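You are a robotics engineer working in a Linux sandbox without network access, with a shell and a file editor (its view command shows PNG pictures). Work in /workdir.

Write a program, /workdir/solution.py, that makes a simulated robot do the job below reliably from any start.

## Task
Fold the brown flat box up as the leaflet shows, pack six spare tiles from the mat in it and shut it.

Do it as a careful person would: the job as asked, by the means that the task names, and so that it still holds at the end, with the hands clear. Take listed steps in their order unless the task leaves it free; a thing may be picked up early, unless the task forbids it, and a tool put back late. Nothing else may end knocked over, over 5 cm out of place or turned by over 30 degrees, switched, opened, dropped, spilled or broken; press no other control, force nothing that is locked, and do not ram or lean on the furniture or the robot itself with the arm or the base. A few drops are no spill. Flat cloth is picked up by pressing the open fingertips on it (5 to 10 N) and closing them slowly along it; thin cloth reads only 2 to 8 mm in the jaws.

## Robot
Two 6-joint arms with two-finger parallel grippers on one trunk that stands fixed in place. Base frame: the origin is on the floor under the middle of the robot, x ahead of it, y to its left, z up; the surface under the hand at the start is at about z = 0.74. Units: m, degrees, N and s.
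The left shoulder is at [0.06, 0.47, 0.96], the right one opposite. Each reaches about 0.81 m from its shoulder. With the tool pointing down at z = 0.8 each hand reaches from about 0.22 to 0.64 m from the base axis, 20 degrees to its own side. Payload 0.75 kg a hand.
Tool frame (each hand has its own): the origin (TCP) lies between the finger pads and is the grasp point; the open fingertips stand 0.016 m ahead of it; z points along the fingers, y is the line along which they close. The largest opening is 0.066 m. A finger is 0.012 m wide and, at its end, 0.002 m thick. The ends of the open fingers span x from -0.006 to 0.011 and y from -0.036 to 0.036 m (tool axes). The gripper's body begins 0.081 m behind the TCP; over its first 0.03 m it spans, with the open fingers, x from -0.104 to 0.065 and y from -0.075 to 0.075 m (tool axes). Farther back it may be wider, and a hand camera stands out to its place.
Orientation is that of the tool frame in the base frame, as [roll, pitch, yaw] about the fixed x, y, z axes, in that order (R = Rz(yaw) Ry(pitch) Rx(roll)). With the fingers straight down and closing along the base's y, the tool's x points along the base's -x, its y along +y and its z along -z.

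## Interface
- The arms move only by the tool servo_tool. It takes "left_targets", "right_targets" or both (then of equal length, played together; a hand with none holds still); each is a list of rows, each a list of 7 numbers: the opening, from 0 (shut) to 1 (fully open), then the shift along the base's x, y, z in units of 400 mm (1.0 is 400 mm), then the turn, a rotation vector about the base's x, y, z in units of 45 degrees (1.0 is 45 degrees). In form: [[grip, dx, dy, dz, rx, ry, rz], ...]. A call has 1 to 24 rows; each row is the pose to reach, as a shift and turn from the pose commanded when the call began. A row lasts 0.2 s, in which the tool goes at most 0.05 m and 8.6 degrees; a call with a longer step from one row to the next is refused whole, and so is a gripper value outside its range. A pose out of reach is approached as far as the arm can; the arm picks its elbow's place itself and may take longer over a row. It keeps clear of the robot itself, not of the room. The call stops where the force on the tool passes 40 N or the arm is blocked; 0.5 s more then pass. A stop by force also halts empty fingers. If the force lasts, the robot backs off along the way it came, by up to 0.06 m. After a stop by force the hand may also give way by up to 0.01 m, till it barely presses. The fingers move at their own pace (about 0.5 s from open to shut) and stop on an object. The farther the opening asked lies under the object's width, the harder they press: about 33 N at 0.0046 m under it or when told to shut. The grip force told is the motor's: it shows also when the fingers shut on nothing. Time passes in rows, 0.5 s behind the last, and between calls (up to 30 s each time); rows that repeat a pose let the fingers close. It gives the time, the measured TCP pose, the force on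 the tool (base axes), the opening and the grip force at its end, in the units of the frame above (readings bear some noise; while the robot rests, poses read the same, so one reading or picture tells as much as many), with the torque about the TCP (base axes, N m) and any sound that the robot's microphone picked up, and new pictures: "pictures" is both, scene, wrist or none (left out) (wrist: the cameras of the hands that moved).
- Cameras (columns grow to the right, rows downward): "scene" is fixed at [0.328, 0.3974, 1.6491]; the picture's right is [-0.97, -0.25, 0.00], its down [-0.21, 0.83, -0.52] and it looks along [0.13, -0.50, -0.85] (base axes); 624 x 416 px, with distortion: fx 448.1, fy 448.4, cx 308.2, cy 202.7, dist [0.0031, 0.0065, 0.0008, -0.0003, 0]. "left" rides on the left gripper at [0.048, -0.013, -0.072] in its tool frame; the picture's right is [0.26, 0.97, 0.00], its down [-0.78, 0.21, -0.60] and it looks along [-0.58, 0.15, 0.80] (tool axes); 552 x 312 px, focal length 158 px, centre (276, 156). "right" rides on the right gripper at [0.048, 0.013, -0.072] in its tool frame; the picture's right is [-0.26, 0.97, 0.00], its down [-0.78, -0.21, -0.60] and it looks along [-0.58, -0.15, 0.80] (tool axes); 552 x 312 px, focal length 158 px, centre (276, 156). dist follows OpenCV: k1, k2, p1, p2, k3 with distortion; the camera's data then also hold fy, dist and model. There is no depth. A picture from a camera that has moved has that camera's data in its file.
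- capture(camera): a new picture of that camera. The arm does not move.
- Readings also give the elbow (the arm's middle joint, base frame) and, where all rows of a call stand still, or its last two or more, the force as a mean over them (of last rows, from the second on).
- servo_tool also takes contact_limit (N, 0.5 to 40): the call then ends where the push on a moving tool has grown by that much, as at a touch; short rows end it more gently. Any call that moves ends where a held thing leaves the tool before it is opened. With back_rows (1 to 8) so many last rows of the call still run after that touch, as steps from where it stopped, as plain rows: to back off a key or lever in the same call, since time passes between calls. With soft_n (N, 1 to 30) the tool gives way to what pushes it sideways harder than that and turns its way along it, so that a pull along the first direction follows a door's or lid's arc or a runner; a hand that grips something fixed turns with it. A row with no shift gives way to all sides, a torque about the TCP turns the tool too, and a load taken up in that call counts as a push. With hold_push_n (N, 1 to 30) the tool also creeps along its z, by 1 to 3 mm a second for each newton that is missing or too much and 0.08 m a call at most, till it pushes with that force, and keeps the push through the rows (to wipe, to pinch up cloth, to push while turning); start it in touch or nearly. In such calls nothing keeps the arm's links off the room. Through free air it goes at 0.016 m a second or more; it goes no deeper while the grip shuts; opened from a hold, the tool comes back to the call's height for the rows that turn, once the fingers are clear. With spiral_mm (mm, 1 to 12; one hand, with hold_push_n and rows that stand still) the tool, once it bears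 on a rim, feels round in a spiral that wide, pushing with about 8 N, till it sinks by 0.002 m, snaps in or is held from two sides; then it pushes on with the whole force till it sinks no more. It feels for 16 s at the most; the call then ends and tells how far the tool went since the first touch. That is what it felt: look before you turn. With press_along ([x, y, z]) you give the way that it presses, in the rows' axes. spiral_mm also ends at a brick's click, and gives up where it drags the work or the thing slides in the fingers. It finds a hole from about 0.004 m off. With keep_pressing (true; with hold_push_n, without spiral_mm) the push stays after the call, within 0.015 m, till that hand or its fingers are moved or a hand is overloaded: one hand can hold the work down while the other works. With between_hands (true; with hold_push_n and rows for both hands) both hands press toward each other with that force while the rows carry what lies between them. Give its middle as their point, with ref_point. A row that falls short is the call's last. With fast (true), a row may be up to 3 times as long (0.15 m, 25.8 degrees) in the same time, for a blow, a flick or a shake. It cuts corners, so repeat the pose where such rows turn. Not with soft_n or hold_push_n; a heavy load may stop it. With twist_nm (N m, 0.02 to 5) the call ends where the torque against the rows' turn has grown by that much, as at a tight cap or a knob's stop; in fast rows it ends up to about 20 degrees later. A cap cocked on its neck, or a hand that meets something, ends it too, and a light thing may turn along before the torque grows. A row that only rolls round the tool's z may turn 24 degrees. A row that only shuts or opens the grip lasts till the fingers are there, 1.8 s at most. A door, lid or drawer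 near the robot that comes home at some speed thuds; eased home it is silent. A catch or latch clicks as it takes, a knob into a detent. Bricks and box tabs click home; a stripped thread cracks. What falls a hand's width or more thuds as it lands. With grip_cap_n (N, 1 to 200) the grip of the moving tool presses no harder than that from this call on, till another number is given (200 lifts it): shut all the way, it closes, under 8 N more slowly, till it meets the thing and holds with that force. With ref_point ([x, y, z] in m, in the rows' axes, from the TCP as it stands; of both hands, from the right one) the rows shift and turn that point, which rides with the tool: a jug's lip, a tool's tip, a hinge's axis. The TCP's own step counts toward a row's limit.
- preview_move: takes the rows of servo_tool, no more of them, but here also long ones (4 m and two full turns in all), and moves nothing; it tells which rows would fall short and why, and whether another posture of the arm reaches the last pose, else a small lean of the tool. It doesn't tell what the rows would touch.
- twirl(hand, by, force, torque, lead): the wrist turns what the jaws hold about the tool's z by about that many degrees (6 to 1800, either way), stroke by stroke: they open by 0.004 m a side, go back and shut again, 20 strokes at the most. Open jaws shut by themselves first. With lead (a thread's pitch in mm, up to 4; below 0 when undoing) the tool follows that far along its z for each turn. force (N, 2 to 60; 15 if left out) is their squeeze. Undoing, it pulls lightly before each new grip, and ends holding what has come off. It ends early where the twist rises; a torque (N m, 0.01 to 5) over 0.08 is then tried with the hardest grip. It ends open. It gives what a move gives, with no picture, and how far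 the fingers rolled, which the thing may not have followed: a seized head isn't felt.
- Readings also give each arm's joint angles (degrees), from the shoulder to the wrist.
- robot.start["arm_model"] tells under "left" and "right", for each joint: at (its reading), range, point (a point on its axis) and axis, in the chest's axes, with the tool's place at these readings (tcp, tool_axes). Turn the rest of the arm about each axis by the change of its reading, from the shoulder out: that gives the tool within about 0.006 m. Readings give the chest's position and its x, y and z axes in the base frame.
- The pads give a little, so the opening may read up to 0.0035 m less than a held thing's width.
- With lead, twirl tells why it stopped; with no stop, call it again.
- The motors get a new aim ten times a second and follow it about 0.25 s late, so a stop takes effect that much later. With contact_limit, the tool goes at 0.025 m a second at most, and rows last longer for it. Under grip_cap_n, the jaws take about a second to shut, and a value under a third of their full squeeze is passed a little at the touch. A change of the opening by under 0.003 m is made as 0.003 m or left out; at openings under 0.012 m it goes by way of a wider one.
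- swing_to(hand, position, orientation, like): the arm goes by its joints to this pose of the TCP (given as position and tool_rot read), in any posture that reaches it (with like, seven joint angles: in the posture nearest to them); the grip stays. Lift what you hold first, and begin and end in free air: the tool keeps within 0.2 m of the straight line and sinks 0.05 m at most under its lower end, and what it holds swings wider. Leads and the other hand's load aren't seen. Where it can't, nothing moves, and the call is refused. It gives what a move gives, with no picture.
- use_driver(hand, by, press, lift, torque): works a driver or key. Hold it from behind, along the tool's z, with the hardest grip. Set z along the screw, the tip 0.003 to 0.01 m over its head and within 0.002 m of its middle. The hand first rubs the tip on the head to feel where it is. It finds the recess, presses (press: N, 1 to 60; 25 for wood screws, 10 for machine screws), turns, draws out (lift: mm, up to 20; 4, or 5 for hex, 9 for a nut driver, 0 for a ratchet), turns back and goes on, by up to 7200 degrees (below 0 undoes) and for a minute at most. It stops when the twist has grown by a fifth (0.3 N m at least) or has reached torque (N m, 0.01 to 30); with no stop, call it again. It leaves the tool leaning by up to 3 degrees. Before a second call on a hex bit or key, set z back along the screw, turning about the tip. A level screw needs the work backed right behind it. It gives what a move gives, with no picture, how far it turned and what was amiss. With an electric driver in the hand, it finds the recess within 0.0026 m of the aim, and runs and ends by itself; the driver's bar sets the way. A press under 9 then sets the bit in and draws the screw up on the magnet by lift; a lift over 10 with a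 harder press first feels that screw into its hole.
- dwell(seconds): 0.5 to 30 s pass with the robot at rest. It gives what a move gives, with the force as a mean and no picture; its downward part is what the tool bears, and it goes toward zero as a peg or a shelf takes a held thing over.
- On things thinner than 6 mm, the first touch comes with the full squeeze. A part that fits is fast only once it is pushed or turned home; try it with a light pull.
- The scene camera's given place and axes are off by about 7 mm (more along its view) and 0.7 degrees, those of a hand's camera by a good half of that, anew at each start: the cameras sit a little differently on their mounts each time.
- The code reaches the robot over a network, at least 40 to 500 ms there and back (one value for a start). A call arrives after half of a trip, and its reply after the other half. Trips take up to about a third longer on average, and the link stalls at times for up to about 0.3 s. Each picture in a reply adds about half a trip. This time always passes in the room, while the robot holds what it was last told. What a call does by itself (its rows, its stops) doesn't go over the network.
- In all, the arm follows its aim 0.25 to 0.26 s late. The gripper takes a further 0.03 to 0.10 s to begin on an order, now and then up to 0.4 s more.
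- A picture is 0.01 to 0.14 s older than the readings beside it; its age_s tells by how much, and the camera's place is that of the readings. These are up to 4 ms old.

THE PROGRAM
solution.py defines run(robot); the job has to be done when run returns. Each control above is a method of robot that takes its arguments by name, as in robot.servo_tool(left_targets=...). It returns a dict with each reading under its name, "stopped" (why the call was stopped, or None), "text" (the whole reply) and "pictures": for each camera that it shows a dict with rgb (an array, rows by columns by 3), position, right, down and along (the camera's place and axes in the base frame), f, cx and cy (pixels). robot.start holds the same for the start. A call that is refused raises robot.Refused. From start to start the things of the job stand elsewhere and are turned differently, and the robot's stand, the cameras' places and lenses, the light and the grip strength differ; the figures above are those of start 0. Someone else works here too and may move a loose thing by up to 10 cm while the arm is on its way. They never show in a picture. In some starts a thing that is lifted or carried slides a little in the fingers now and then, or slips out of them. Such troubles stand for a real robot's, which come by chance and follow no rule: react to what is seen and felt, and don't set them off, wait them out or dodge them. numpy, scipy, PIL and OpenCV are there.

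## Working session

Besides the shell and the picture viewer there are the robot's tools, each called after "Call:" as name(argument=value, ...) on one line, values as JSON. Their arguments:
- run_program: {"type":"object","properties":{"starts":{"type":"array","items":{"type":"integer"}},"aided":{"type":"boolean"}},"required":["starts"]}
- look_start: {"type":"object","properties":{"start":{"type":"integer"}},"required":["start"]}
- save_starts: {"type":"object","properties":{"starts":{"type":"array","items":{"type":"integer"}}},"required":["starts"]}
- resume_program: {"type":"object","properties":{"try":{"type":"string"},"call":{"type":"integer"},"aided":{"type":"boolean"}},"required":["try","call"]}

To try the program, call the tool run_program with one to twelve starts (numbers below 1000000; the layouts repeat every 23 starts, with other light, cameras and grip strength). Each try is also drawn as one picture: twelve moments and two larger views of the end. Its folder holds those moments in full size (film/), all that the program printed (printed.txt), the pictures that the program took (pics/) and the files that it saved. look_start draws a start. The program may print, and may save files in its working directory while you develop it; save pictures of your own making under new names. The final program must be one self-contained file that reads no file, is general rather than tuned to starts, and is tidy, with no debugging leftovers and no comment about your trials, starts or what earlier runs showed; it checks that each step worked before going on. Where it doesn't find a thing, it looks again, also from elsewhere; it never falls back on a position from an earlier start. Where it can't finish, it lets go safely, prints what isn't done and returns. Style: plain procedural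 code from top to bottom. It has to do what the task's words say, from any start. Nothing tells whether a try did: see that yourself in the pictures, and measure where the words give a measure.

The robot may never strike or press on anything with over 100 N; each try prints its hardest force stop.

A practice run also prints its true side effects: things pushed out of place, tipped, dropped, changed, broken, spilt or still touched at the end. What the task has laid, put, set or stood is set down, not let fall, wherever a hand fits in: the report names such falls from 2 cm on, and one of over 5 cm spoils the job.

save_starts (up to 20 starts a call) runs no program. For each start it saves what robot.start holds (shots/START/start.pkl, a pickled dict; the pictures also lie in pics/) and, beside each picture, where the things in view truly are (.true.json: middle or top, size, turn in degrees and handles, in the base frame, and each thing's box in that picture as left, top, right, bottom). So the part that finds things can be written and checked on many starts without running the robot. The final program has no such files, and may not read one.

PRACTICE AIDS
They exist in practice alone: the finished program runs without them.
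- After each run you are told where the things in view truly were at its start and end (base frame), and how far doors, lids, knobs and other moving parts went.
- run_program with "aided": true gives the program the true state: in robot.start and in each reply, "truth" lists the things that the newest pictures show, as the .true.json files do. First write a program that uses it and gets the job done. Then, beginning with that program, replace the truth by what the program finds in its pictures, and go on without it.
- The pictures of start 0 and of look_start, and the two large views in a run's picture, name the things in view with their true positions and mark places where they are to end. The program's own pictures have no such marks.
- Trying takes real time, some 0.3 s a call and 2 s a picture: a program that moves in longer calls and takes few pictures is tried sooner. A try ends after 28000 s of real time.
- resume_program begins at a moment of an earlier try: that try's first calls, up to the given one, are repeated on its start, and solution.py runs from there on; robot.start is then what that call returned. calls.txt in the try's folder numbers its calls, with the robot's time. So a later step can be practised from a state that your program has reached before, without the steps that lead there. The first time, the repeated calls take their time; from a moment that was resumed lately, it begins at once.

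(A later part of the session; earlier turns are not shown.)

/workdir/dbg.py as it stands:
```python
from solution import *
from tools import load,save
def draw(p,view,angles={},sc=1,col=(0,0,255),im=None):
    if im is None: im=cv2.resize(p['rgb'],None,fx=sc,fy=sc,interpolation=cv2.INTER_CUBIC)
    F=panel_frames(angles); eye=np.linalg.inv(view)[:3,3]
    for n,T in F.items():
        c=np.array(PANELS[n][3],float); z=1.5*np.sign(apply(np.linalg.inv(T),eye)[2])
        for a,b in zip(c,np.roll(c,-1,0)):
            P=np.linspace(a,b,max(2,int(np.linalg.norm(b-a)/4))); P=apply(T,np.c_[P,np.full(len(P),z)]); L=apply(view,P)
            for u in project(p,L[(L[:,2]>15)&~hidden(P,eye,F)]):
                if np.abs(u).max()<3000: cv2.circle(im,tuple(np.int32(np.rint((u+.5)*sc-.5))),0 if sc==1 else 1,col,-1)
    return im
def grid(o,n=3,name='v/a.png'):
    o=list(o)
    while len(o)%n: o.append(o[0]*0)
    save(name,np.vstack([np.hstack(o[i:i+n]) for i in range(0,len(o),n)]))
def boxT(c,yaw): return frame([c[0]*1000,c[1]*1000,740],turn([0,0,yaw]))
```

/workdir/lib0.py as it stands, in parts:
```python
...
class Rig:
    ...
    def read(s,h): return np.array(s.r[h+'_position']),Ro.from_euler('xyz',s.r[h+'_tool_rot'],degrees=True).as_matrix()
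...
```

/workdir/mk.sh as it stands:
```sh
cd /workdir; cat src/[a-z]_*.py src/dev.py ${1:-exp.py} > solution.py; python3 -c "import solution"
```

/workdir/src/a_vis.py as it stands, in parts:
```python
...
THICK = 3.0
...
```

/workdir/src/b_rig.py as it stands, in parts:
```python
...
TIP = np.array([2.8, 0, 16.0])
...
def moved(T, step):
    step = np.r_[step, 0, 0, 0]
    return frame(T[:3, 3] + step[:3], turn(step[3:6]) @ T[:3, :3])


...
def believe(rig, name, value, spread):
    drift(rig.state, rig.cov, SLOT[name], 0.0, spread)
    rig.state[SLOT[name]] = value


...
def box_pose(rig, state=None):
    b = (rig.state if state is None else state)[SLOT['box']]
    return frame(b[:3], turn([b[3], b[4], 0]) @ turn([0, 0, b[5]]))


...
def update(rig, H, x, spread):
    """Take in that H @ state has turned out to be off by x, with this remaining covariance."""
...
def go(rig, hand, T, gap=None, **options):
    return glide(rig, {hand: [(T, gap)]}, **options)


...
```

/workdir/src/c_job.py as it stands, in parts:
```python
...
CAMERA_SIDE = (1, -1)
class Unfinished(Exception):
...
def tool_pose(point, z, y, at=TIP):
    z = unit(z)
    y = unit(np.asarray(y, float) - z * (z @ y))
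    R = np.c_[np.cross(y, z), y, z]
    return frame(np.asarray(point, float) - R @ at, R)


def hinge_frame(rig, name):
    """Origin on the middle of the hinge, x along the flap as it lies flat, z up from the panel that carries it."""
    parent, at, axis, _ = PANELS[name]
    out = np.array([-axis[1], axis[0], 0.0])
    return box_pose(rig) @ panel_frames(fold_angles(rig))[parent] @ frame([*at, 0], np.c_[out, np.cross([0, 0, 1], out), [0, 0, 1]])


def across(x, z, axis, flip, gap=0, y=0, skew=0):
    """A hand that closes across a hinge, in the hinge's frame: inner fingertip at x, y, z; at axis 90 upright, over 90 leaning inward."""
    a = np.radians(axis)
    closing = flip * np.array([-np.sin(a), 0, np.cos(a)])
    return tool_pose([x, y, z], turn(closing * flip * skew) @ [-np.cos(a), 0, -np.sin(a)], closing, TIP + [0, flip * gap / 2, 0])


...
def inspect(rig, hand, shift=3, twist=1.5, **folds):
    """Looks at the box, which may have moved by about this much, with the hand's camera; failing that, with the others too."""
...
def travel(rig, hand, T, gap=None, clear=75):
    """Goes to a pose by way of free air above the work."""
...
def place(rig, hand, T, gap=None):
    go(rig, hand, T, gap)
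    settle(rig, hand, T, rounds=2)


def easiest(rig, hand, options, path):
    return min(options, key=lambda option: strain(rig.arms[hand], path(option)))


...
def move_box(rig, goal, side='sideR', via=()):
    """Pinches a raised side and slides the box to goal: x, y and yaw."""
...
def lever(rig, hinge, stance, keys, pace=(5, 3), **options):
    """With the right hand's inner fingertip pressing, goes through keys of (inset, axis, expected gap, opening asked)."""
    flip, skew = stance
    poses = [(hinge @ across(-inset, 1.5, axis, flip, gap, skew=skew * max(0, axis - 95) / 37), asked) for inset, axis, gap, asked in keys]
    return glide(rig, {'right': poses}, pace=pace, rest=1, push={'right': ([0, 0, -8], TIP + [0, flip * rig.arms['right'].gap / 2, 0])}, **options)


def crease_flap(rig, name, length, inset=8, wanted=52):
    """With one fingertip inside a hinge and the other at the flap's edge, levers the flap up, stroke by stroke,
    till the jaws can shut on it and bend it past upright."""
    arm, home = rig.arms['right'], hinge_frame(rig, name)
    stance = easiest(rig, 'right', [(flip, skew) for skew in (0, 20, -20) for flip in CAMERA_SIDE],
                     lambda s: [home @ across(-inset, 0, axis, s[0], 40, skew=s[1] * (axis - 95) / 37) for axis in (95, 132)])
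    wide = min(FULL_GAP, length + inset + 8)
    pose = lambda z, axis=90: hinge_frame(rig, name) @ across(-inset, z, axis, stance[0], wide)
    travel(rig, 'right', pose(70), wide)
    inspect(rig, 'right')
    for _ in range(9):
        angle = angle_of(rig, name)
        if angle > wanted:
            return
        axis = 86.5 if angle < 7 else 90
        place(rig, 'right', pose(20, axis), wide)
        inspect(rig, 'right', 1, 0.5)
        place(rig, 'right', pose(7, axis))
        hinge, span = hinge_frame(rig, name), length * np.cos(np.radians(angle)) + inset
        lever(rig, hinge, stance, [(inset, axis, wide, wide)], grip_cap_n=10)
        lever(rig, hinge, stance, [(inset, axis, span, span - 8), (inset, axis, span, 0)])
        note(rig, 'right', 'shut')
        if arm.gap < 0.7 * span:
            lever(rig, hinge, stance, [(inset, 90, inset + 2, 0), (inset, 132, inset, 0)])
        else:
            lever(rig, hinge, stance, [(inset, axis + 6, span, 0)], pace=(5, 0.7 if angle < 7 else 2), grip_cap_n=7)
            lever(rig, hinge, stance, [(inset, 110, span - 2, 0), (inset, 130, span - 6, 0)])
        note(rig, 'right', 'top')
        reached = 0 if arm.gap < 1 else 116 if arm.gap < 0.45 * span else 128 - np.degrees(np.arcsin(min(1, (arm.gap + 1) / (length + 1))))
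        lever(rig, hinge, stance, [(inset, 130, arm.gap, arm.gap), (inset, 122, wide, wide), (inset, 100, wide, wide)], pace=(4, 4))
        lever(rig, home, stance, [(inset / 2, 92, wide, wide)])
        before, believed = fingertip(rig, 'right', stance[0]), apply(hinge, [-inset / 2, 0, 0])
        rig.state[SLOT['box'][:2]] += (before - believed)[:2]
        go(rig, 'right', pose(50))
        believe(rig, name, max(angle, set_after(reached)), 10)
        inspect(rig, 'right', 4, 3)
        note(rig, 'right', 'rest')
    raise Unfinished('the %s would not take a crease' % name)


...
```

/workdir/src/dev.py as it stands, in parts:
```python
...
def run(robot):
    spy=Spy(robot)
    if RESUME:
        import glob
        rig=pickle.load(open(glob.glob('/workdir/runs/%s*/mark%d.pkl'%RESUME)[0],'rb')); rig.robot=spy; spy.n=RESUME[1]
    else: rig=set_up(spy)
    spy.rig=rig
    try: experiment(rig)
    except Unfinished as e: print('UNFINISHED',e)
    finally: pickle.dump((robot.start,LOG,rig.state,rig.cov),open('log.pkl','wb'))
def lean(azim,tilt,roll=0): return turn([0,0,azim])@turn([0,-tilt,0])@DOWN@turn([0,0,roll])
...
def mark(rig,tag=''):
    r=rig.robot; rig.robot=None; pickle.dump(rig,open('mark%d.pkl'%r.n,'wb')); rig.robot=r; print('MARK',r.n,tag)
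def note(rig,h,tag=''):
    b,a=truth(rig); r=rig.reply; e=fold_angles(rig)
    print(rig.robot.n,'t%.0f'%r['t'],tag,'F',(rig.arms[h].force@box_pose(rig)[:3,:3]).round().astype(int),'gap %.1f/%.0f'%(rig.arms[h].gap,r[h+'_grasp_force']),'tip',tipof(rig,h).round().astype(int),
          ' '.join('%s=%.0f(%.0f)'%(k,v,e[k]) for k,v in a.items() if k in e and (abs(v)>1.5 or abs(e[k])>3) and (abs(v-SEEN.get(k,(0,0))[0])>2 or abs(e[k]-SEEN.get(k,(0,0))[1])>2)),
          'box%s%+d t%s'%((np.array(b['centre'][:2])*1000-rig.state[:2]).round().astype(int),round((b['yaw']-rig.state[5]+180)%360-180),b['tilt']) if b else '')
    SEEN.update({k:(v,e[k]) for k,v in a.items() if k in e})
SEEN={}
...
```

Call:
run_program(starts=[14], aided=true)

```text
start 14: the program ran to its end; ended at 370 s after 175 calls; force stops 0; side effects: none; picture: runs/030_start14/film.png
truly, at the start (base frame, m): brown flat box middle [0.416, -0.17, 0.741], turned -175.0 degrees; spare tile middle [0.389, 0.31, 0.757], turned 162.0 degrees; brown flat box inside top [0.416, -0.172, 0.743], turned -175.0 degrees; spare tile middle [0.434, 0.126, 0.757], turned 165.0 degrees; spare tile middle [0.352, 0.144, 0.757], turned 163.0 degrees; spare tile middle [0.452, 0.209, 0.757], turned 170.0 degrees; spare tile middle [0.37, 0.227, 0.757], turned 175.0 degrees; spare tile middle [0.471, 0.292, 0.757], turned 172.0 degrees; mat middle [0.411, 0.218, 0.744], turned 168.0 degrees; brown flat box right front ear middle [0.285, -0.084, 0.741], turned to -0.0 degrees (shut 90.0, open 0.0); brown flat box right side middle [0.293, -0.181, 0.741], turned to 0.0 degrees (shut 90.0, open 0.0); brown flat box wall top middle [0.405, -0.05, 0.741], turned to -0.0 degrees (shut 90.0, open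 0.0); brown flat box front wall middle [0.407, -0.075, 0.741], turned to -0.0 degrees (shut 90.0, open 0.0); brown flat box inner wall middle [0.403, -0.026, 0.741], turned to 0.0 degrees (shut 90.0, open 0.0); brown flat box right back ear middle [0.302, -0.276, 0.741], turned to 0.0 degrees (shut 90.0, open 0.0); brown flat box back wall middle [0.424, -0.265, 0.741], turned to -0.0 degrees (shut 90.0, open 0.0)
truly, at the end (base frame, m): brown flat box middle [0.412, -0.193, 0.742], turned -152.0 degrees; spare tile middle [0.389, 0.31, 0.757], turned 162.0 degrees; brown flat box inside top [0.412, -0.194, 0.743], turned -152.0 degrees; spare tile middle [0.434, 0.126, 0.757], turned 165.0 degrees; spare tile middle [0.452, 0.209, 0.757], turned 170.0 degrees; spare tile middle [0.37, 0.227, 0.757], turned 175.0 degrees; spare tile middle [0.471, 0.292, 0.757], turned 172.0 degrees; brown flat box right back ear middle [0.369, -0.31, 0.77], turned to 59.5 degrees (shut 90.0, open 0.0); brown flat box back wall middle [0.457, -0.277, 0.742], turned to -0.0 degrees (shut 90.0, open 0.0); brown flat box right side middle [0.314, -0.245, 0.761], turned to 63.3 degrees (shut 90.0, open 0.0); brown flat box right lid wing middle [0.401, -0.413, 0.742], turned to 0.0 degrees (shut 90.0, open 0.0); brown flat box lid middle [0.499, -0.357, 0.742], turned to 0.0 degrees (shut 90.0, open 0.0); brown flat box left back ear middle [0.531, -0.224, 0.769], turned to 57.7 degrees (shut 90.0, open 0.0); brown flat box right front ear middle [0.293, -0.161, 0.771], turned to 61.1 degrees (shut 90.0, open 0.0); brown flat box left side middle [0.508, -0.141, 0.762], turned to 68.8 degrees (shut 90.0, open 0.0); brown flat box front wall middle [0.367, -0.108, 0.742], turned to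 0.3 degrees (shut 90.0, open 0.0)
truly, parts that move: brown flat box right front ear turns from 90 (shut) to 0 (open) degrees: -0 at the start, -1.6 to 119.4 on the way, 61.1 at the end; brown flat box right side turns from 90 (shut) to 0 (open) degrees: 0 at the start, 0 to 118.7 on the way, 63.3 at the end; brown flat box wall top turns from 90 (shut) to 0 (open) degrees: -0 at the start, -0 to -0 on the way, 0 at the end; brown flat box front wall turns from 90 (shut) to 0 (open) degrees: -0 at the start, -0 to 0.7 on the way, 0.3 at the end; brown flat box inner wall turns from 90 (shut) to 0 (open) degrees: 0 at the start, 0 to 0 on the way, 0 at the end; brown flat box right back ear turns from 90 (shut) to 0 (open) degrees: 0 at the start, -2.3 to 115.7 on the way, 59.5 at the end; brown flat box back wall turns from 90 (shut) to 0 (open) degrees: -0 at the start, -0.7 to 2.3 on the way, -0 at the end; brown flat box right lid wing turns from 90 (shut) to 0 (open) degrees: 0 at the start, 0 to 0 on the way, 0 at the end
ip [106   3   4] sideR=88(50) box[-6  0]+0 t0
49 t106 top F [ 6  1 23] gap 7.6/10 tip [95  0  8] sideR=119(50) box[ 5 -7]-6 t0
53 t113 rest F [ 0  0 -2] gap 59.1/0 tip [119   3  51] sideR=62(63) box[ 0 -2]-1 t0
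MARK 53 sideR
65 t136 moved F [ 1  0 -3] gap 61.6/0 tip [107   1  69]  box[0 0]-1 t0
MARK 65 slid
76 t157 shut F [-9 -1 17] gap 46.0/9 tip [-121    0    2]  box[0 2]+0 t0
78 t165 top F [-3 -1 12] gap 39.3/6 tip [-113    1   19] sideL=42(0) box[-4  1]-1 t0
82 t172 rest F [-1  1 -3] gap 60.0/0 tip [-128   -1   47] sideL=16(19) box[2 5]+0 t0
90 t187 shut F [-5  0 19] gap 51.5/8 tip [-117    0    5] sideL=16(17) box[2 5]+0 t0
92 t193 top F [-5  2 18] gap 41.2/4 tip [-112    3   20] sideL=64(17) box[0 4]+0 t0
96 t200 rest F [ 0  0 -2] gap 59.6/0 tip [-126    2   51] sideL=30(34) box[-1  3]+0 t0
103 t214 shut F [-1 -2 15] gap 41.9/9 tip [-115    1    5]  box[-1  2]+0 t0
105 t220 top F [-3  3 14] gap 31.5/5 tip [-110    5   17] sideL=78(33) box[-2  1]+0 t0
109 t227 rest F [ 1 -1 -3] gap 59.6/0 tip [-125    3   47] sideL=38(42) box[-2  3]+0 t0
117 t242 shut F [ 5  0 25] gap 26.5/8 tip [-108    0    5] sideL=59(41) box[0 4]+0 t0
118 t247 top F [-4  1 15] gap 2.3/9 tip [-97   1   8] sideL=130(41) box[-1  3]+0 t0
122 t255 rest F [ 0  0 -4] gap 59.6/0 tip [-122    0   45] sideL=69(70) box[-1  3]-1 t0
MARK 122 sideL
130 t270 pinched F [-2  0  0] gap 2.3/15 tip [103 -95  17] sideR=89(63) box[ 0 -2]-1 t0
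132 t277 rolled F [-3 -1  2] gap 2.3/16 tip [ 79 -57  18] fearR=119(0) box[ 1 -1]-2 t0
135 t282 rest F [ 0  0 -2] gap 55.2/0 tip [ 77 -86  76] fearR=61(63) sideR=63(63) box[0 1]+0 t0
MARK 135 fearR
144 t299 pinched F [-1  0  0] gap 2.3/14 tip [-102  -97   15] sideL=90(70) box[3 2]+2 t1
146 t306 rolled F [2 1 2] gap 2.3/15 tip [-79 -57  16] fearL=116(0) box[10 -4]+5 t0
149 t312 rest F [ 0  0 -2] gap 55.2/0 tip [-79 -87  69] fearL=61(61) sideL=69(72) box[0 2]+1 t0
MARK 149 fearL
158 t330 pinched F [ 1 -1  3] gap 2.3/16 tip [-98  97  12] sideL=89(73) box[-3  2]-1 t1
160 t336 rolled F [3 0 1] gap 2.3/16 tip [-78  56  14] bearL=113(0) box[ 1 20]-7 t0
163 t342 rest F [ 0  0 -2] gap 55.2/0 tip [-82  87  70] bearL=58(57) sideL=69(74) box[4 4]+0 t0
MARK 163 bearL
170 t357 pinched F [-2  0  4] gap 2.3/15 tip [101  96  14] bearR=-2(0) sideR=88(64) back=2(0) box[-3  6]+3 t2
172 t364 rolled F [-3  0 -3] gap 2.3/14 tip [77 57 15] bearR=116(0) sideR=92(64) box[-9  9]+6 t0
175 t370 rest F [ 0  0 -3] gap 55.2/0 tip [78 86 74] bearR=60(60) sideR=63(65) box[1 4]+0 t0
MARK 175 bearR
```

```bash
cd /workdir
ls runs/030_start14 runs/030_start14/film; python3 fits.py 30 135 149 163 175; cp v/a.png v/b.png
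```

```text
runs/030_start14:
calls.txt
film
film.png
log.pkl
mark122.pkl
mark135.pkl
mark149.pkl
mark163.pkl
mark175.pkl
mark53.pkl
mark65.pkl
pics
printed.txt
solution.py

runs/030_start14/film:
00_0s.png
01_20s.png
02_44s.png
03_61s.png
04_87s.png
05_110s.png
06_143s.png
07_170s.png
08_214s.png
09_256s.png
10_321s.png
11_370s.png
```

View /workdir/v/b.png

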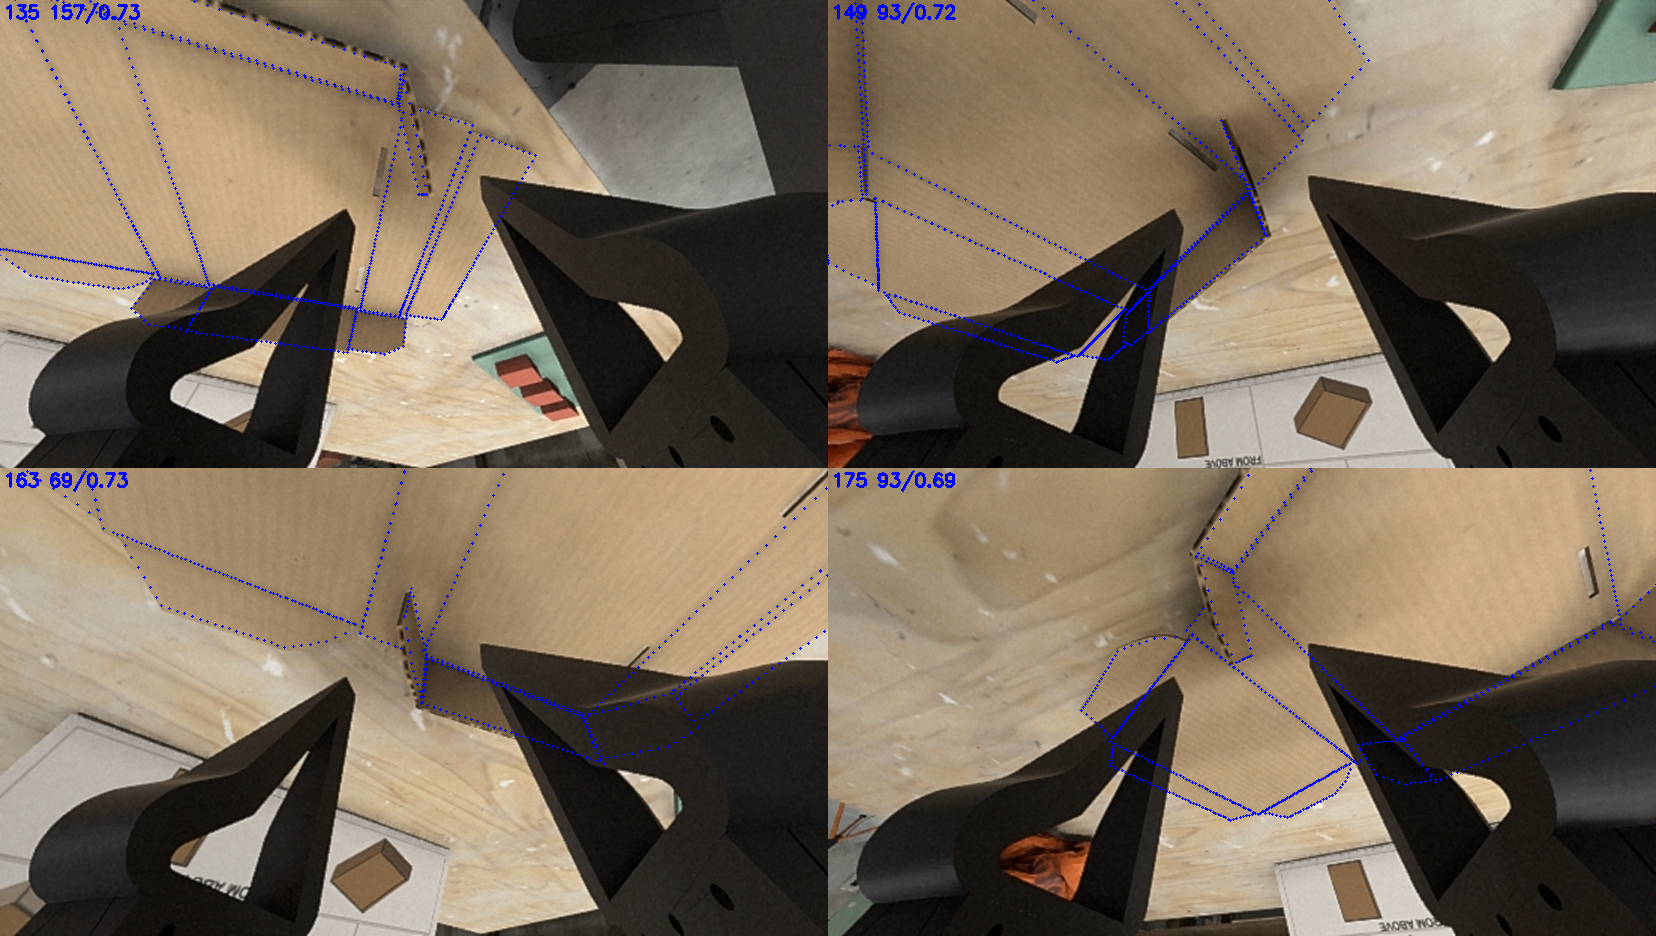

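```bash
cd /workdir && python3 - <<'E'
s=open('src/c_job.py').read()
s=s.replace("(inset, 132, inset, 0)])","(inset, 126, inset, 0)])")
s+='''

def crease_rim(rig, inset=14):
    """Bends the rim of the front wall by way of the raised inner wall, so that the two form a hook."""
    arm = rig.arms['right']
    stance = easiest(rig, 'right', [(flip, skew) for skew in (0, 20, -20) for flip in CAMERA_SIDE],
                     lambda s: [hinge_frame(rig, 'rim') @ across(-inset, 0, axis, s[0], 20, skew=s[1] * (axis - 95) / 37) for axis in (95, 135)])
    pose = lambda z: hinge_frame(rig, 'rim') @ across(-inset, z, 90, stance[0], 56)
    for _ in range(1):
        travel(rig, 'right', pose(55), 56)
        inspect(rig, 'right')
        place(rig, 'right', pose(7))
        hinge = hinge_frame(rig, 'rim')
        lever(rig, hinge, stance, [(inset, 90, 56, 56)], grip_cap_n=10)
        lever(rig, hinge, stance, [(inset, 90, gap, gap) for gap in np.linspace(50, inset + 8, 5)])
        note(rig, 'right', 'shut')
        lever(rig, hinge, stance, [(inset, 110, inset + 4, inset + 4), (inset, 135, inset, inset)])
        note(rig, 'right', 'tilt')
        lever(rig, hinge, stance, [(inset, 135, 10, 0)], grip_cap_n=7)
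        note(rig, 'right', 'top')
        lever(rig, hinge, stance, [(inset, 135, arm.gap, arm.gap), (inset, 122, 56, 56), (inset, 92, 56, 56)], pace=(4, 4))
        go(rig, 'right', pose(60))
        believe(rig, 'rim', 27, 10)
        inspect(rig, 'right', 4, 3, inner=4, front=2)
        note(rig, 'right', 'rest')
'''
open('src/c_job.py','w').write(s)
E
cat > exp.py <<'E'
RESUME=('030',175)
def experiment(rig):
    crease_flap(rig,'inner',41,5); mark(rig,'inner')
    crease_rim(rig); mark(rig,'rim')
E
sh mk.sh
```

```text
(no output)
```

Call:
resume_program(try="030_start14", call=175, aided=true)

```text
start 14: the program ran to its end; ended at 611 s after 117 calls; force stops 0; side effects: none; picture: runs/031_start14/film.png
truly, at the start (base frame, m): brown flat box middle [0.416, -0.17, 0.741], turned -175.0 degrees; spare tile middle [0.389, 0.31, 0.757], turned 162.0 degrees; brown flat box inside top [0.416, -0.172, 0.743], turned -175.0 degrees; spare tile middle [0.434, 0.126, 0.757], turned 165.0 degrees; spare tile middle [0.352, 0.144, 0.757], turned 163.0 degrees; spare tile middle [0.452, 0.209, 0.757], turned 170.0 degrees; spare tile middle [0.37, 0.227, 0.757], turned 175.0 degrees; spare tile middle [0.471, 0.292, 0.757], turned 172.0 degrees; mat middle [0.411, 0.218, 0.744], turned 168.0 degrees; brown flat box right front ear middle [0.285, -0.084, 0.741], turned to -0.0 degrees (shut 90.0, open 0.0); brown flat box right side middle [0.293, -0.181, 0.741], turned to 0.0 degrees (shut 90.0, open 0.0); brown flat box wall top middle [0.405, -0.05, 0.741], turned to -0.0 degrees (shut 90.0, open 0.0); brown flat box front wall middle [0.407, -0.075, 0.741], turned to -0.0 degrees (shut 90.0, open 0.0); brown flat box inner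 wall middle [0.403, -0.026, 0.741], turned to 0.0 degrees (shut 90.0, open 0.0); brown flat box right back ear middle [0.302, -0.276, 0.741], turned to 0.0 degrees (shut 90.0, open 0.0); brown flat box back wall middle [0.424, -0.265, 0.741], turned to -0.0 degrees (shut 90.0, open 0.0)
truly, at the end (base frame, m): brown flat box middle [0.409, -0.19, 0.742], turned -152.0 degrees; spare tile middle [0.389, 0.31, 0.757], turned 162.0 degrees; brown flat box inside top [0.409, -0.192, 0.743], turned -152.0 degrees; spare tile middle [0.434, 0.126, 0.757], turned 165.0 degrees; spare tile middle [0.452, 0.209, 0.757], turned 170.0 degrees; spare tile middle [0.37, 0.227, 0.757], turned 175.0 degrees; spare tile middle [0.471, 0.292, 0.757], turned 172.0 degrees; brown flat box inner wall middle [0.346, -0.074, 0.763], turned to 47.1 degrees (shut 90.0, open 0.0); brown flat box wall top middle [0.351, -0.084, 0.743], turned to 18.8 degrees (shut 90.0, open 0.0); brown flat box front wall middle [0.363, -0.106, 0.742], turned to -0.1 degrees (shut 90.0, open 0.0); brown flat box left front ear middle [0.446, -0.075, 0.77], turned to 61.0 degrees (shut 90.0, open 0.0); brown flat box right front ear middle [0.29, -0.159, 0.771], turned to 61.4 degrees (shut 90.0, open 0.0); brown flat box left side middle [0.505, -0.138, 0.762], turned to 68.6 degrees (shut 90.0, open 0.0); brown flat box right side middle [0.311, -0.243, 0.761], turned to 63.0 degrees (shut 90.0, open 0.0); brown flat box left back ear middle [0.528, -0.221, 0.769], turned to 57.7 degrees (shut 90.0, open 0.0); brown flat box back wall middle [0.454, -0.275, 0.742], turned to 0.0 degrees (shut 90.0, open 0.0)
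truly, parts that move: brown flat box right front ear turns from 90 (shut) to 0 (open) degrees: -0 at the start, -1.6 to 119.4 on the way, 61.4 at the end; brown flat box right side turns from 90 (shut) to 0 (open) degrees: 0 at the start, 0 to 118.7 on the way, 63 at the end; brown flat box wall top turns from 90 (shut) to 0 (open) degrees: -0 at the start, -0.1 to 41.3 on the way, 18.8 at the end; brown flat box front wall turns from 90 (shut) to 0 (open) degrees: -0 at the start, -1.9 to 0.7 on the way, -0.1 at the end; brown flat box inner wall turns from 90 (shut) to 0 (open) degrees: 0 at the start, 0 to 83.7 on the way, 47.1 at the end; brown flat box right back ear turns from 90 (shut) to 0 (open) degrees: 0 at the start, -2.3 to 115.7 on the way, 59.4 at the end; brown flat box back wall turns from 90 (shut) to 0 (open) degrees: -0 at the start, -0.7 to 2.3 on the way, 0 at the end; brown flat box right lid wing turns from 90 (shut) to 0 (open) degrees: 0 at the start, 0 to 0 on the way, 0 at the end
 rest F [ 0  0 -3] gap 53.6/0 tip [  -1 -144   48] inner=11(11) bearL=58(57) box[2 2]+0 t0
201 t419 shut F [-5 -2 18] gap 44.2/9 tip [   1 -141    3]  box[1 2]+0 t0
203 t425 top F [ 1  0 16] gap 42.3/7 tip [   1 -135   18] inner=43(11) rim=11(0) box[1 1]+0 t0
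207 t432 rest F [ 0  1 -2] gap 53.8/0 tip [   1 -142   49] inner=18(19) box[2 2]+0 t0
216 t448 shut F [-5 -4 17] gap 43.0/9 tip [   2 -141    3]  box[1 2]+0 t0
218 t454 top F [ 3  1 18] gap 40.7/7 tip [   2 -135   17] inner=52(19) rim=9(0) box[1 2]+0 t0
222 t460 rest F [ 1  0 -2] gap 54.3/0 tip [   2 -143   48] inner=23(24) bearR=59(60) box[3 3]+0 t0
227 t472 shut F [-8 -4 16] gap 40.7/9 tip [   0 -140    3]  box[2 2]+0 t0
229 t477 top F [ 0 -1 16] gap 38.0/5 tip [  -1 -134   16] inner=59(24) rim=8(0) box[2 2]+0 t0
233 t484 rest F [ 0  1 -3] gap 54.5/0 tip [   0 -143   48] inner=27(28) box[1 1]+0 t0
238 t496 shut F [-7 -4 16] gap 39.3/10 tip [   1 -139    3]  box[0 1]+0 t0
240 t501 top F [ 1  1 16] gap 36.1/6 tip [   0 -132   16] inner=64(28) rim=7(0) box[0 1]+0 t0
244 t509 rest F [ 0  0 -1] gap 53.6/0 tip [  -1 -147   49] inner=32(33) box[1 1]+0 t0
252 t524 shut F [-3 -2 16] gap 37.0/9 tip [   2 -138    3]  box[1 1]+0 t0
254 t530 top F [ 4  1 18] gap 33.4/5 tip [   1 -132   15] inner=72(33) rim=5(0) box[1 2]+0 t0
258 t536 rest F [-2  0 -3] gap 54.5/0 tip [   1 -143   50] inner=36(37) box[2 3]+0 t0
264 t549 shut F [-1  7 20] gap 15.6/8 tip [   1 -127    2] inner=65(37) rim=8(0) box[1 3]+0 t0
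265 t553 top F [ 0  0 15] gap 6.2/8 tip [   1 -122    6] inner=83(37) rim=40(0) fearL=64(60) fearR=64(61) box[1 4]+0 t0
   FIX 269 inner 44 61
269 t560 rest F [ 0  1 -2] gap 54.3/0 tip [   2 -143   49] inner=44(44) rim=16(0) fearL=61(60) fearR=61(61) box[1 2]+0 t0
275 t571 shut F [-2  4 19] gap 7.4/7 tip [   0 -127    3] inner=64(45) rim=19(0) box[-2  6]+0 t0
276 t575 top F [ 0 -3 15] gap 6.0/9 tip [   0 -125    6] inner=83(45) rim=41(0) fearL=65(60) fearR=65(61) box[-2  6]+0 t0
   FIX 280 inner 46 65
280 t584 rest F [ 1  0 -2] gap 53.6/0 tip [   0 -142   49] inner=46(46) rim=18(0) fearL=61(60) fearR=61(61) box[0 2]+0 t0
287 t598 shut F [-2  5 23] gap 5.7/10 tip [   0 -127    4] inner=70(51) box[-2  7]+0 t0
288 t602 top F [-1 -2 15] gap 5.3/9 tip [   0 -125    6] inner=84(51) rim=41(0) fearL=65(60) fearR=65(61) box[-2  7]+0 t0
   FIX 292 inner 47 68
292 t610 rest F [ 0  0 -3] gap 54.5/0 tip [   0 -141   48] inner=47(47) rim=19(0) fearL=61(60) fearR=61(61) box[1 2]+0 t0
UNFINISHED the inner would not take a crease
```

```bash
cd /workdir && tail -3 runs/031_start14/calls.txt && head -3 runs/031_start14/calls.txt && python3 - <<'E'
s=open('src/dev.py').read()
s=s.replace("    finally: pickle.dump","    finally: mark(rig,'end'); pickle.dump")
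s=s.replace("SEEN.update(","mark(rig,None); SEEN.update(").replace("print('MARK',r.n,tag)","tag is None or print('MARK',r.n,tag)")
open('src/dev.py','w').write(s)
s=open('src/c_job.py').read()
s=s.replace("def crease_flap(rig, name, length, inset=8, wanted=52):","def crease_flap(rig, name, length, inset=8, wanted=52, top=130):")
s=s.replace("(inset, 130, span - 6, 0)","(inset, top, span - 6, 0)").replace("else 128 - np","else top - 2 - np").replace("[(inset, 130, arm.gap, arm.gap), (inset, 122,","[(inset, 128, arm.gap, arm.gap), (inset, 122,")
s=s.replace("for axis in (95, 132)])\n    wide","for axis in (95, top)])\n    wide")
s=s.replace("        inspect(rig, 'right', 4, 3)\n        note(rig, 'right', 'rest')\n    raise Unfinished('the %s","        inspect(rig, 'right', 4, 3, **({'rim': 6} if name == 'inner' else {}))\n        note(rig, 'right', 'rest')\n    raise Unfinished('the %s")
a=s.index("def crease_rim")
s=s[:a]+'''# ---------------------------------------------------------------- the front wall
def hold_base(rig, spot=(15, 35)):
    """The right hand presses on the base, leaning away from the front."""
    grip = easiest(rig, 'right', [tool_pose([*spot, THICK], [0, -0.25, -1], [flip, 0, 0]) for flip in CAMERA_SIDE], lambda G: [box_pose(rig) @ G])
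    travel(rig, 'right', moved(box_pose(rig) @ grip, [0, 0, 65]), 20)
    place(rig, 'right', moved(box_pose(rig) @ grip, [0, 0, 6]))
    go(rig, 'right', box_pose(rig) @ grip, push={'right': ([0, 0, -10], TIP)}, rest=1)
'''
open('src/c_job.py','w').write(s)
E
cat > exp.py <<'E'
RESUME=('030',175)
def experiment(rig):
    crease_flap(rig,'inner',41,5,35,138); mark(rig,'inner')
    move_box(rig,(365,-105,207)); mark(rig,'moved')
    hold_base(rig); mark(rig,'held')
    h='left'
    def P(x,z,a,g,f): return hinge_frame(rig,'front')@across(x,z,a,f,-g)
    f=easiest(rig,h,CAMERA_SIDE,lambda f:[P(55,3,45,66,f),P(0,30,40,66,f),P(2,15,90,10,f)])
    travel(rig,h,P(80,50,50,66,f),66); inspect(rig,h); note(rig,h,'hover'); print(f)
E
sh mk.sh
```

```text
290 607.8 s servo_tool
291 609.7 s servo_tool
292 610.2 s capture
1 2.0 s servo_tool
2 5.5 s servo_tool
3 6.6 s servo_tool
```

Call:
resume_program(try="030_start14", call=175, aided=true)

```text
start 14: the program ran to its end; ended at 503 s after 70 calls; force stops 0; side effects: tile box is still touched; picture: runs/032_start14/film.png
truly, at the start (base frame, m): brown flat box middle [0.416, -0.17, 0.741], turned -175.0 degrees; spare tile middle [0.389, 0.31, 0.757], turned 162.0 degrees; brown flat box inside top [0.416, -0.172, 0.743], turned -175.0 degrees; spare tile middle [0.434, 0.126, 0.757], turned 165.0 degrees; spare tile middle [0.352, 0.144, 0.757], turned 163.0 degrees; spare tile middle [0.452, 0.209, 0.757], turned 170.0 degrees; spare tile middle [0.37, 0.227, 0.757], turned 175.0 degrees; spare tile middle [0.471, 0.292, 0.757], turned 172.0 degrees; mat middle [0.411, 0.218, 0.744], turned 168.0 degrees; brown flat box right front ear middle [0.285, -0.084, 0.741], turned to -0.0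 degrees (shut 90.0, open 0.0); brown flat box right side middle [0.293, -0.181, 0.741], turned to 0.0 degrees (shut 90.0, open 0.0); brown flat box wall top middle [0.405, -0.05, 0.741], turned to -0.0 degrees (shut 90.0, open 0.0); brown flat box front wall middle [0.407, -0.075, 0.741], turned to -0.0 degrees (shut 90.0, open 0.0); brown flat box inner wall middle [0.403, -0.026, 0.741], turned to 0.0 degrees (shut 90.0, open 0.0); brown flat box right back ear middle [0.302, -0.276, 0.741], turned to 0.0 degrees (shut 90.0, open 0.0); brown flat box back wall middle [0.424, -0.265, 0.741], turned to -0.0 degrees (shut 90.0, open 0.0)
truly, at the end (base frame, m): brown flat box middle [0.37, -0.103, 0.741], turned -153.0 degrees; spare tile middle [0.389, 0.31, 0.757], turned 162.0 degrees; brown flat box inside top [0.37, -0.104, 0.743], turned -153.0 degrees; spare tile middle [0.434, 0.126, 0.757], turned 165.0 degrees; spare tile middle [0.352, 0.144, 0.757], turned 163.0 degrees; spare tile middle [0.452, 0.209, 0.757], turned 170.0 degrees; spare tile middle [0.37, 0.227, 0.757], turned 175.0 degrees; spare tile middle [0.471, 0.292, 0.757], turned 172.0 degrees; brown flat box back wall middle [0.413, -0.189, 0.742], turned to 0.0 degrees (shut 90.0, open 0.0); brown flat box inner wall middle [0.307, 0.023, 0.755], turned to 37.8 degrees (shut 90.0, open 0.0); brown flat box wall top middle [0.315, 0.005, 0.742], turned to 0.3 degrees (shut 90.0, open 0.0); brown flat box right back ear middle [0.324, -0.219, 0.77], turned to 59.2 degrees (shut 90.0, open 0.0); brown flat box front wall middle [0.327, -0.017, 0.742], turned to 0.0 degrees (shut 90.0, open 0.0); brown flat box right side middle [0.27, -0.153, 0.761], turned to 63.2 degrees (shut 90.0, open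 0.0); brown flat box left back ear middle [0.488, -0.137, 0.769], turned to 57.7 degrees (shut 90.0, open 0.0); brown flat box right front ear middle [0.251, -0.068, 0.771], turned to 60.9 degrees (shut 90.0, open 0.0)
truly, parts that move: brown flat box right front ear turns from 90 (shut) to 0 (open) degrees: -0 at the start, -0 to 61.1 on the way, 60.9 at the end; brown flat box right side turns from 90 (shut) to 0 (open) degrees: 0 at the start, 0 to 89 on the way, 63.2 at the end; brown flat box wall top turns from 90 (shut) to 0 (open) degrees: -0 at the start, -3.2 to 11.3 on the way, 0.3 at the end; brown flat box front wall turns from 90 (shut) to 0 (open) degrees: -0 at the start, -1.8 to 0.3 on the way, 0 at the end; brown flat box inner wall turns from 90 (shut) to 0 (open) degrees: 0 at the start, 0 to 76.8 on the way, 37.8 at the end; brown flat box right back ear turns from 90 (shut) to 0 (open) degrees: 0 at the start, 0 to 59.5 on the way, 59.2 at the end; brown flat box back wall turns from 90 (shut) to 0 (open) degrees: -0 at the start, -0 to -0 on the way, 0 at the end; brown flat box right lid wing turns from 90 (shut) to 0 (open) degrees: 0 at the start, 0 to 0 on the way, 0 at the end
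188 t391 shut F [-7 -5 15] gap 44.6/9 tip [   2 -143    1] fearL=61(60) fearR=61(61) sideL=69(72) sideR=63(64) box[0 4]+0 t0
190 t399 top F [ 3  0 17] gap 42.1/6 tip [   1 -134   20] inner=44(0) rim=11(0) box[0 3]+0 t0
  call 191 stopped in row 1 (right hand): the held thing left the tool; the commanded pose is now the measured one
194 t407 rest F [ 0  0 -2] gap 53.6/0 tip [  -3 -148   56] inner=19(21) bearL=58(57) box[3 2]+0 t0
203 t423 shut F [-5 -3 16] gap 42.3/9 tip [   3 -140    3]  box[2 2]+0 t0
205 t429 top F [ 6  2 18] gap 39.1/6 tip [   3 -132   19] inner=62(20) rim=9(-0) box[2 2]+0 t0
209 t436 rest F [-1  0 -3] gap 54.3/0 tip [   3 -144   50] inner=30(32) bearR=59(60) box[2 3]+0 t0
216 t450 shut F [-7 -2 16] gap 38.9/9 tip [   0 -137    2]  box[1 3]+0 t0
218 t456 top F [ 2  2 18] gap 33.4/6 tip [  -1 -130   17] inner=77(32) rim=6(-1) box[2 2]+0 t0
222 t463 rest F [ 1  0 -2] gap 54.5/0 tip [  -1 -144   49] inner=38(40) box[1 2]+0 t0
MARK 222 inner
233 t484 moved F [ 1  0 -2] gap 62.1/0 tip [103  -3  69]  box[1 1]+1 t0
MARK 233 moved
MARK 240 held
245 t502 hover F [ 0  3 -1] gap 66.0/0 tip [  -4 -127   74]  box[2 3]-1 t0
1
MARK 245 end
```

```bash
cd /workdir; ls; cat mk.sh; wc -l src/*.py exp.py; cat exp.py
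```

```text
__pycache__
d5.pkl
dbg.py
exp.py
exp_main.py
exp_ratchet.py
fits.py
geo0.py
kin.py
lib0.py
mk.sh
model0.py
pics
runs
scan.py
sheet.py
shots
solution.py
src
start0
t1.py
t10.py
t2.py
t3.py
t4.py
t5.py
t6.py
t7.py
t8.py
t9.py
tools.py
v
vis.py
cd /workdir; cat src/[a-z]_*.py src/dev.py ${1:-exp.py} > solution.py; python3 -c "import solution"
  244 src/a_vis.py
  411 src/b_rig.py
  226 src/c_job.py
   75 src/dev.py
    9 exp.py
  965 total
RESUME=('030',175)
def experiment(rig):
    crease_flap(rig,'inner',41,5,35,138); mark(rig,'inner')
    move_box(rig,(365,-105,207)); mark(rig,'moved')
    hold_base(rig); mark(rig,'held')
    h='left'
    def P(x,z,a,g,f): return hinge_frame(rig,'front')@across(x,z,a,f,-g)
    f=easiest(rig,h,CAMERA_SIDE,lambda f:[P(55,3,45,66,f),P(0,30,40,66,f),P(2,15,90,10,f)])
    travel(rig,h,P(80,50,50,66,f),66); inspect(rig,h); note(rig,h,'hover'); print(f)
```

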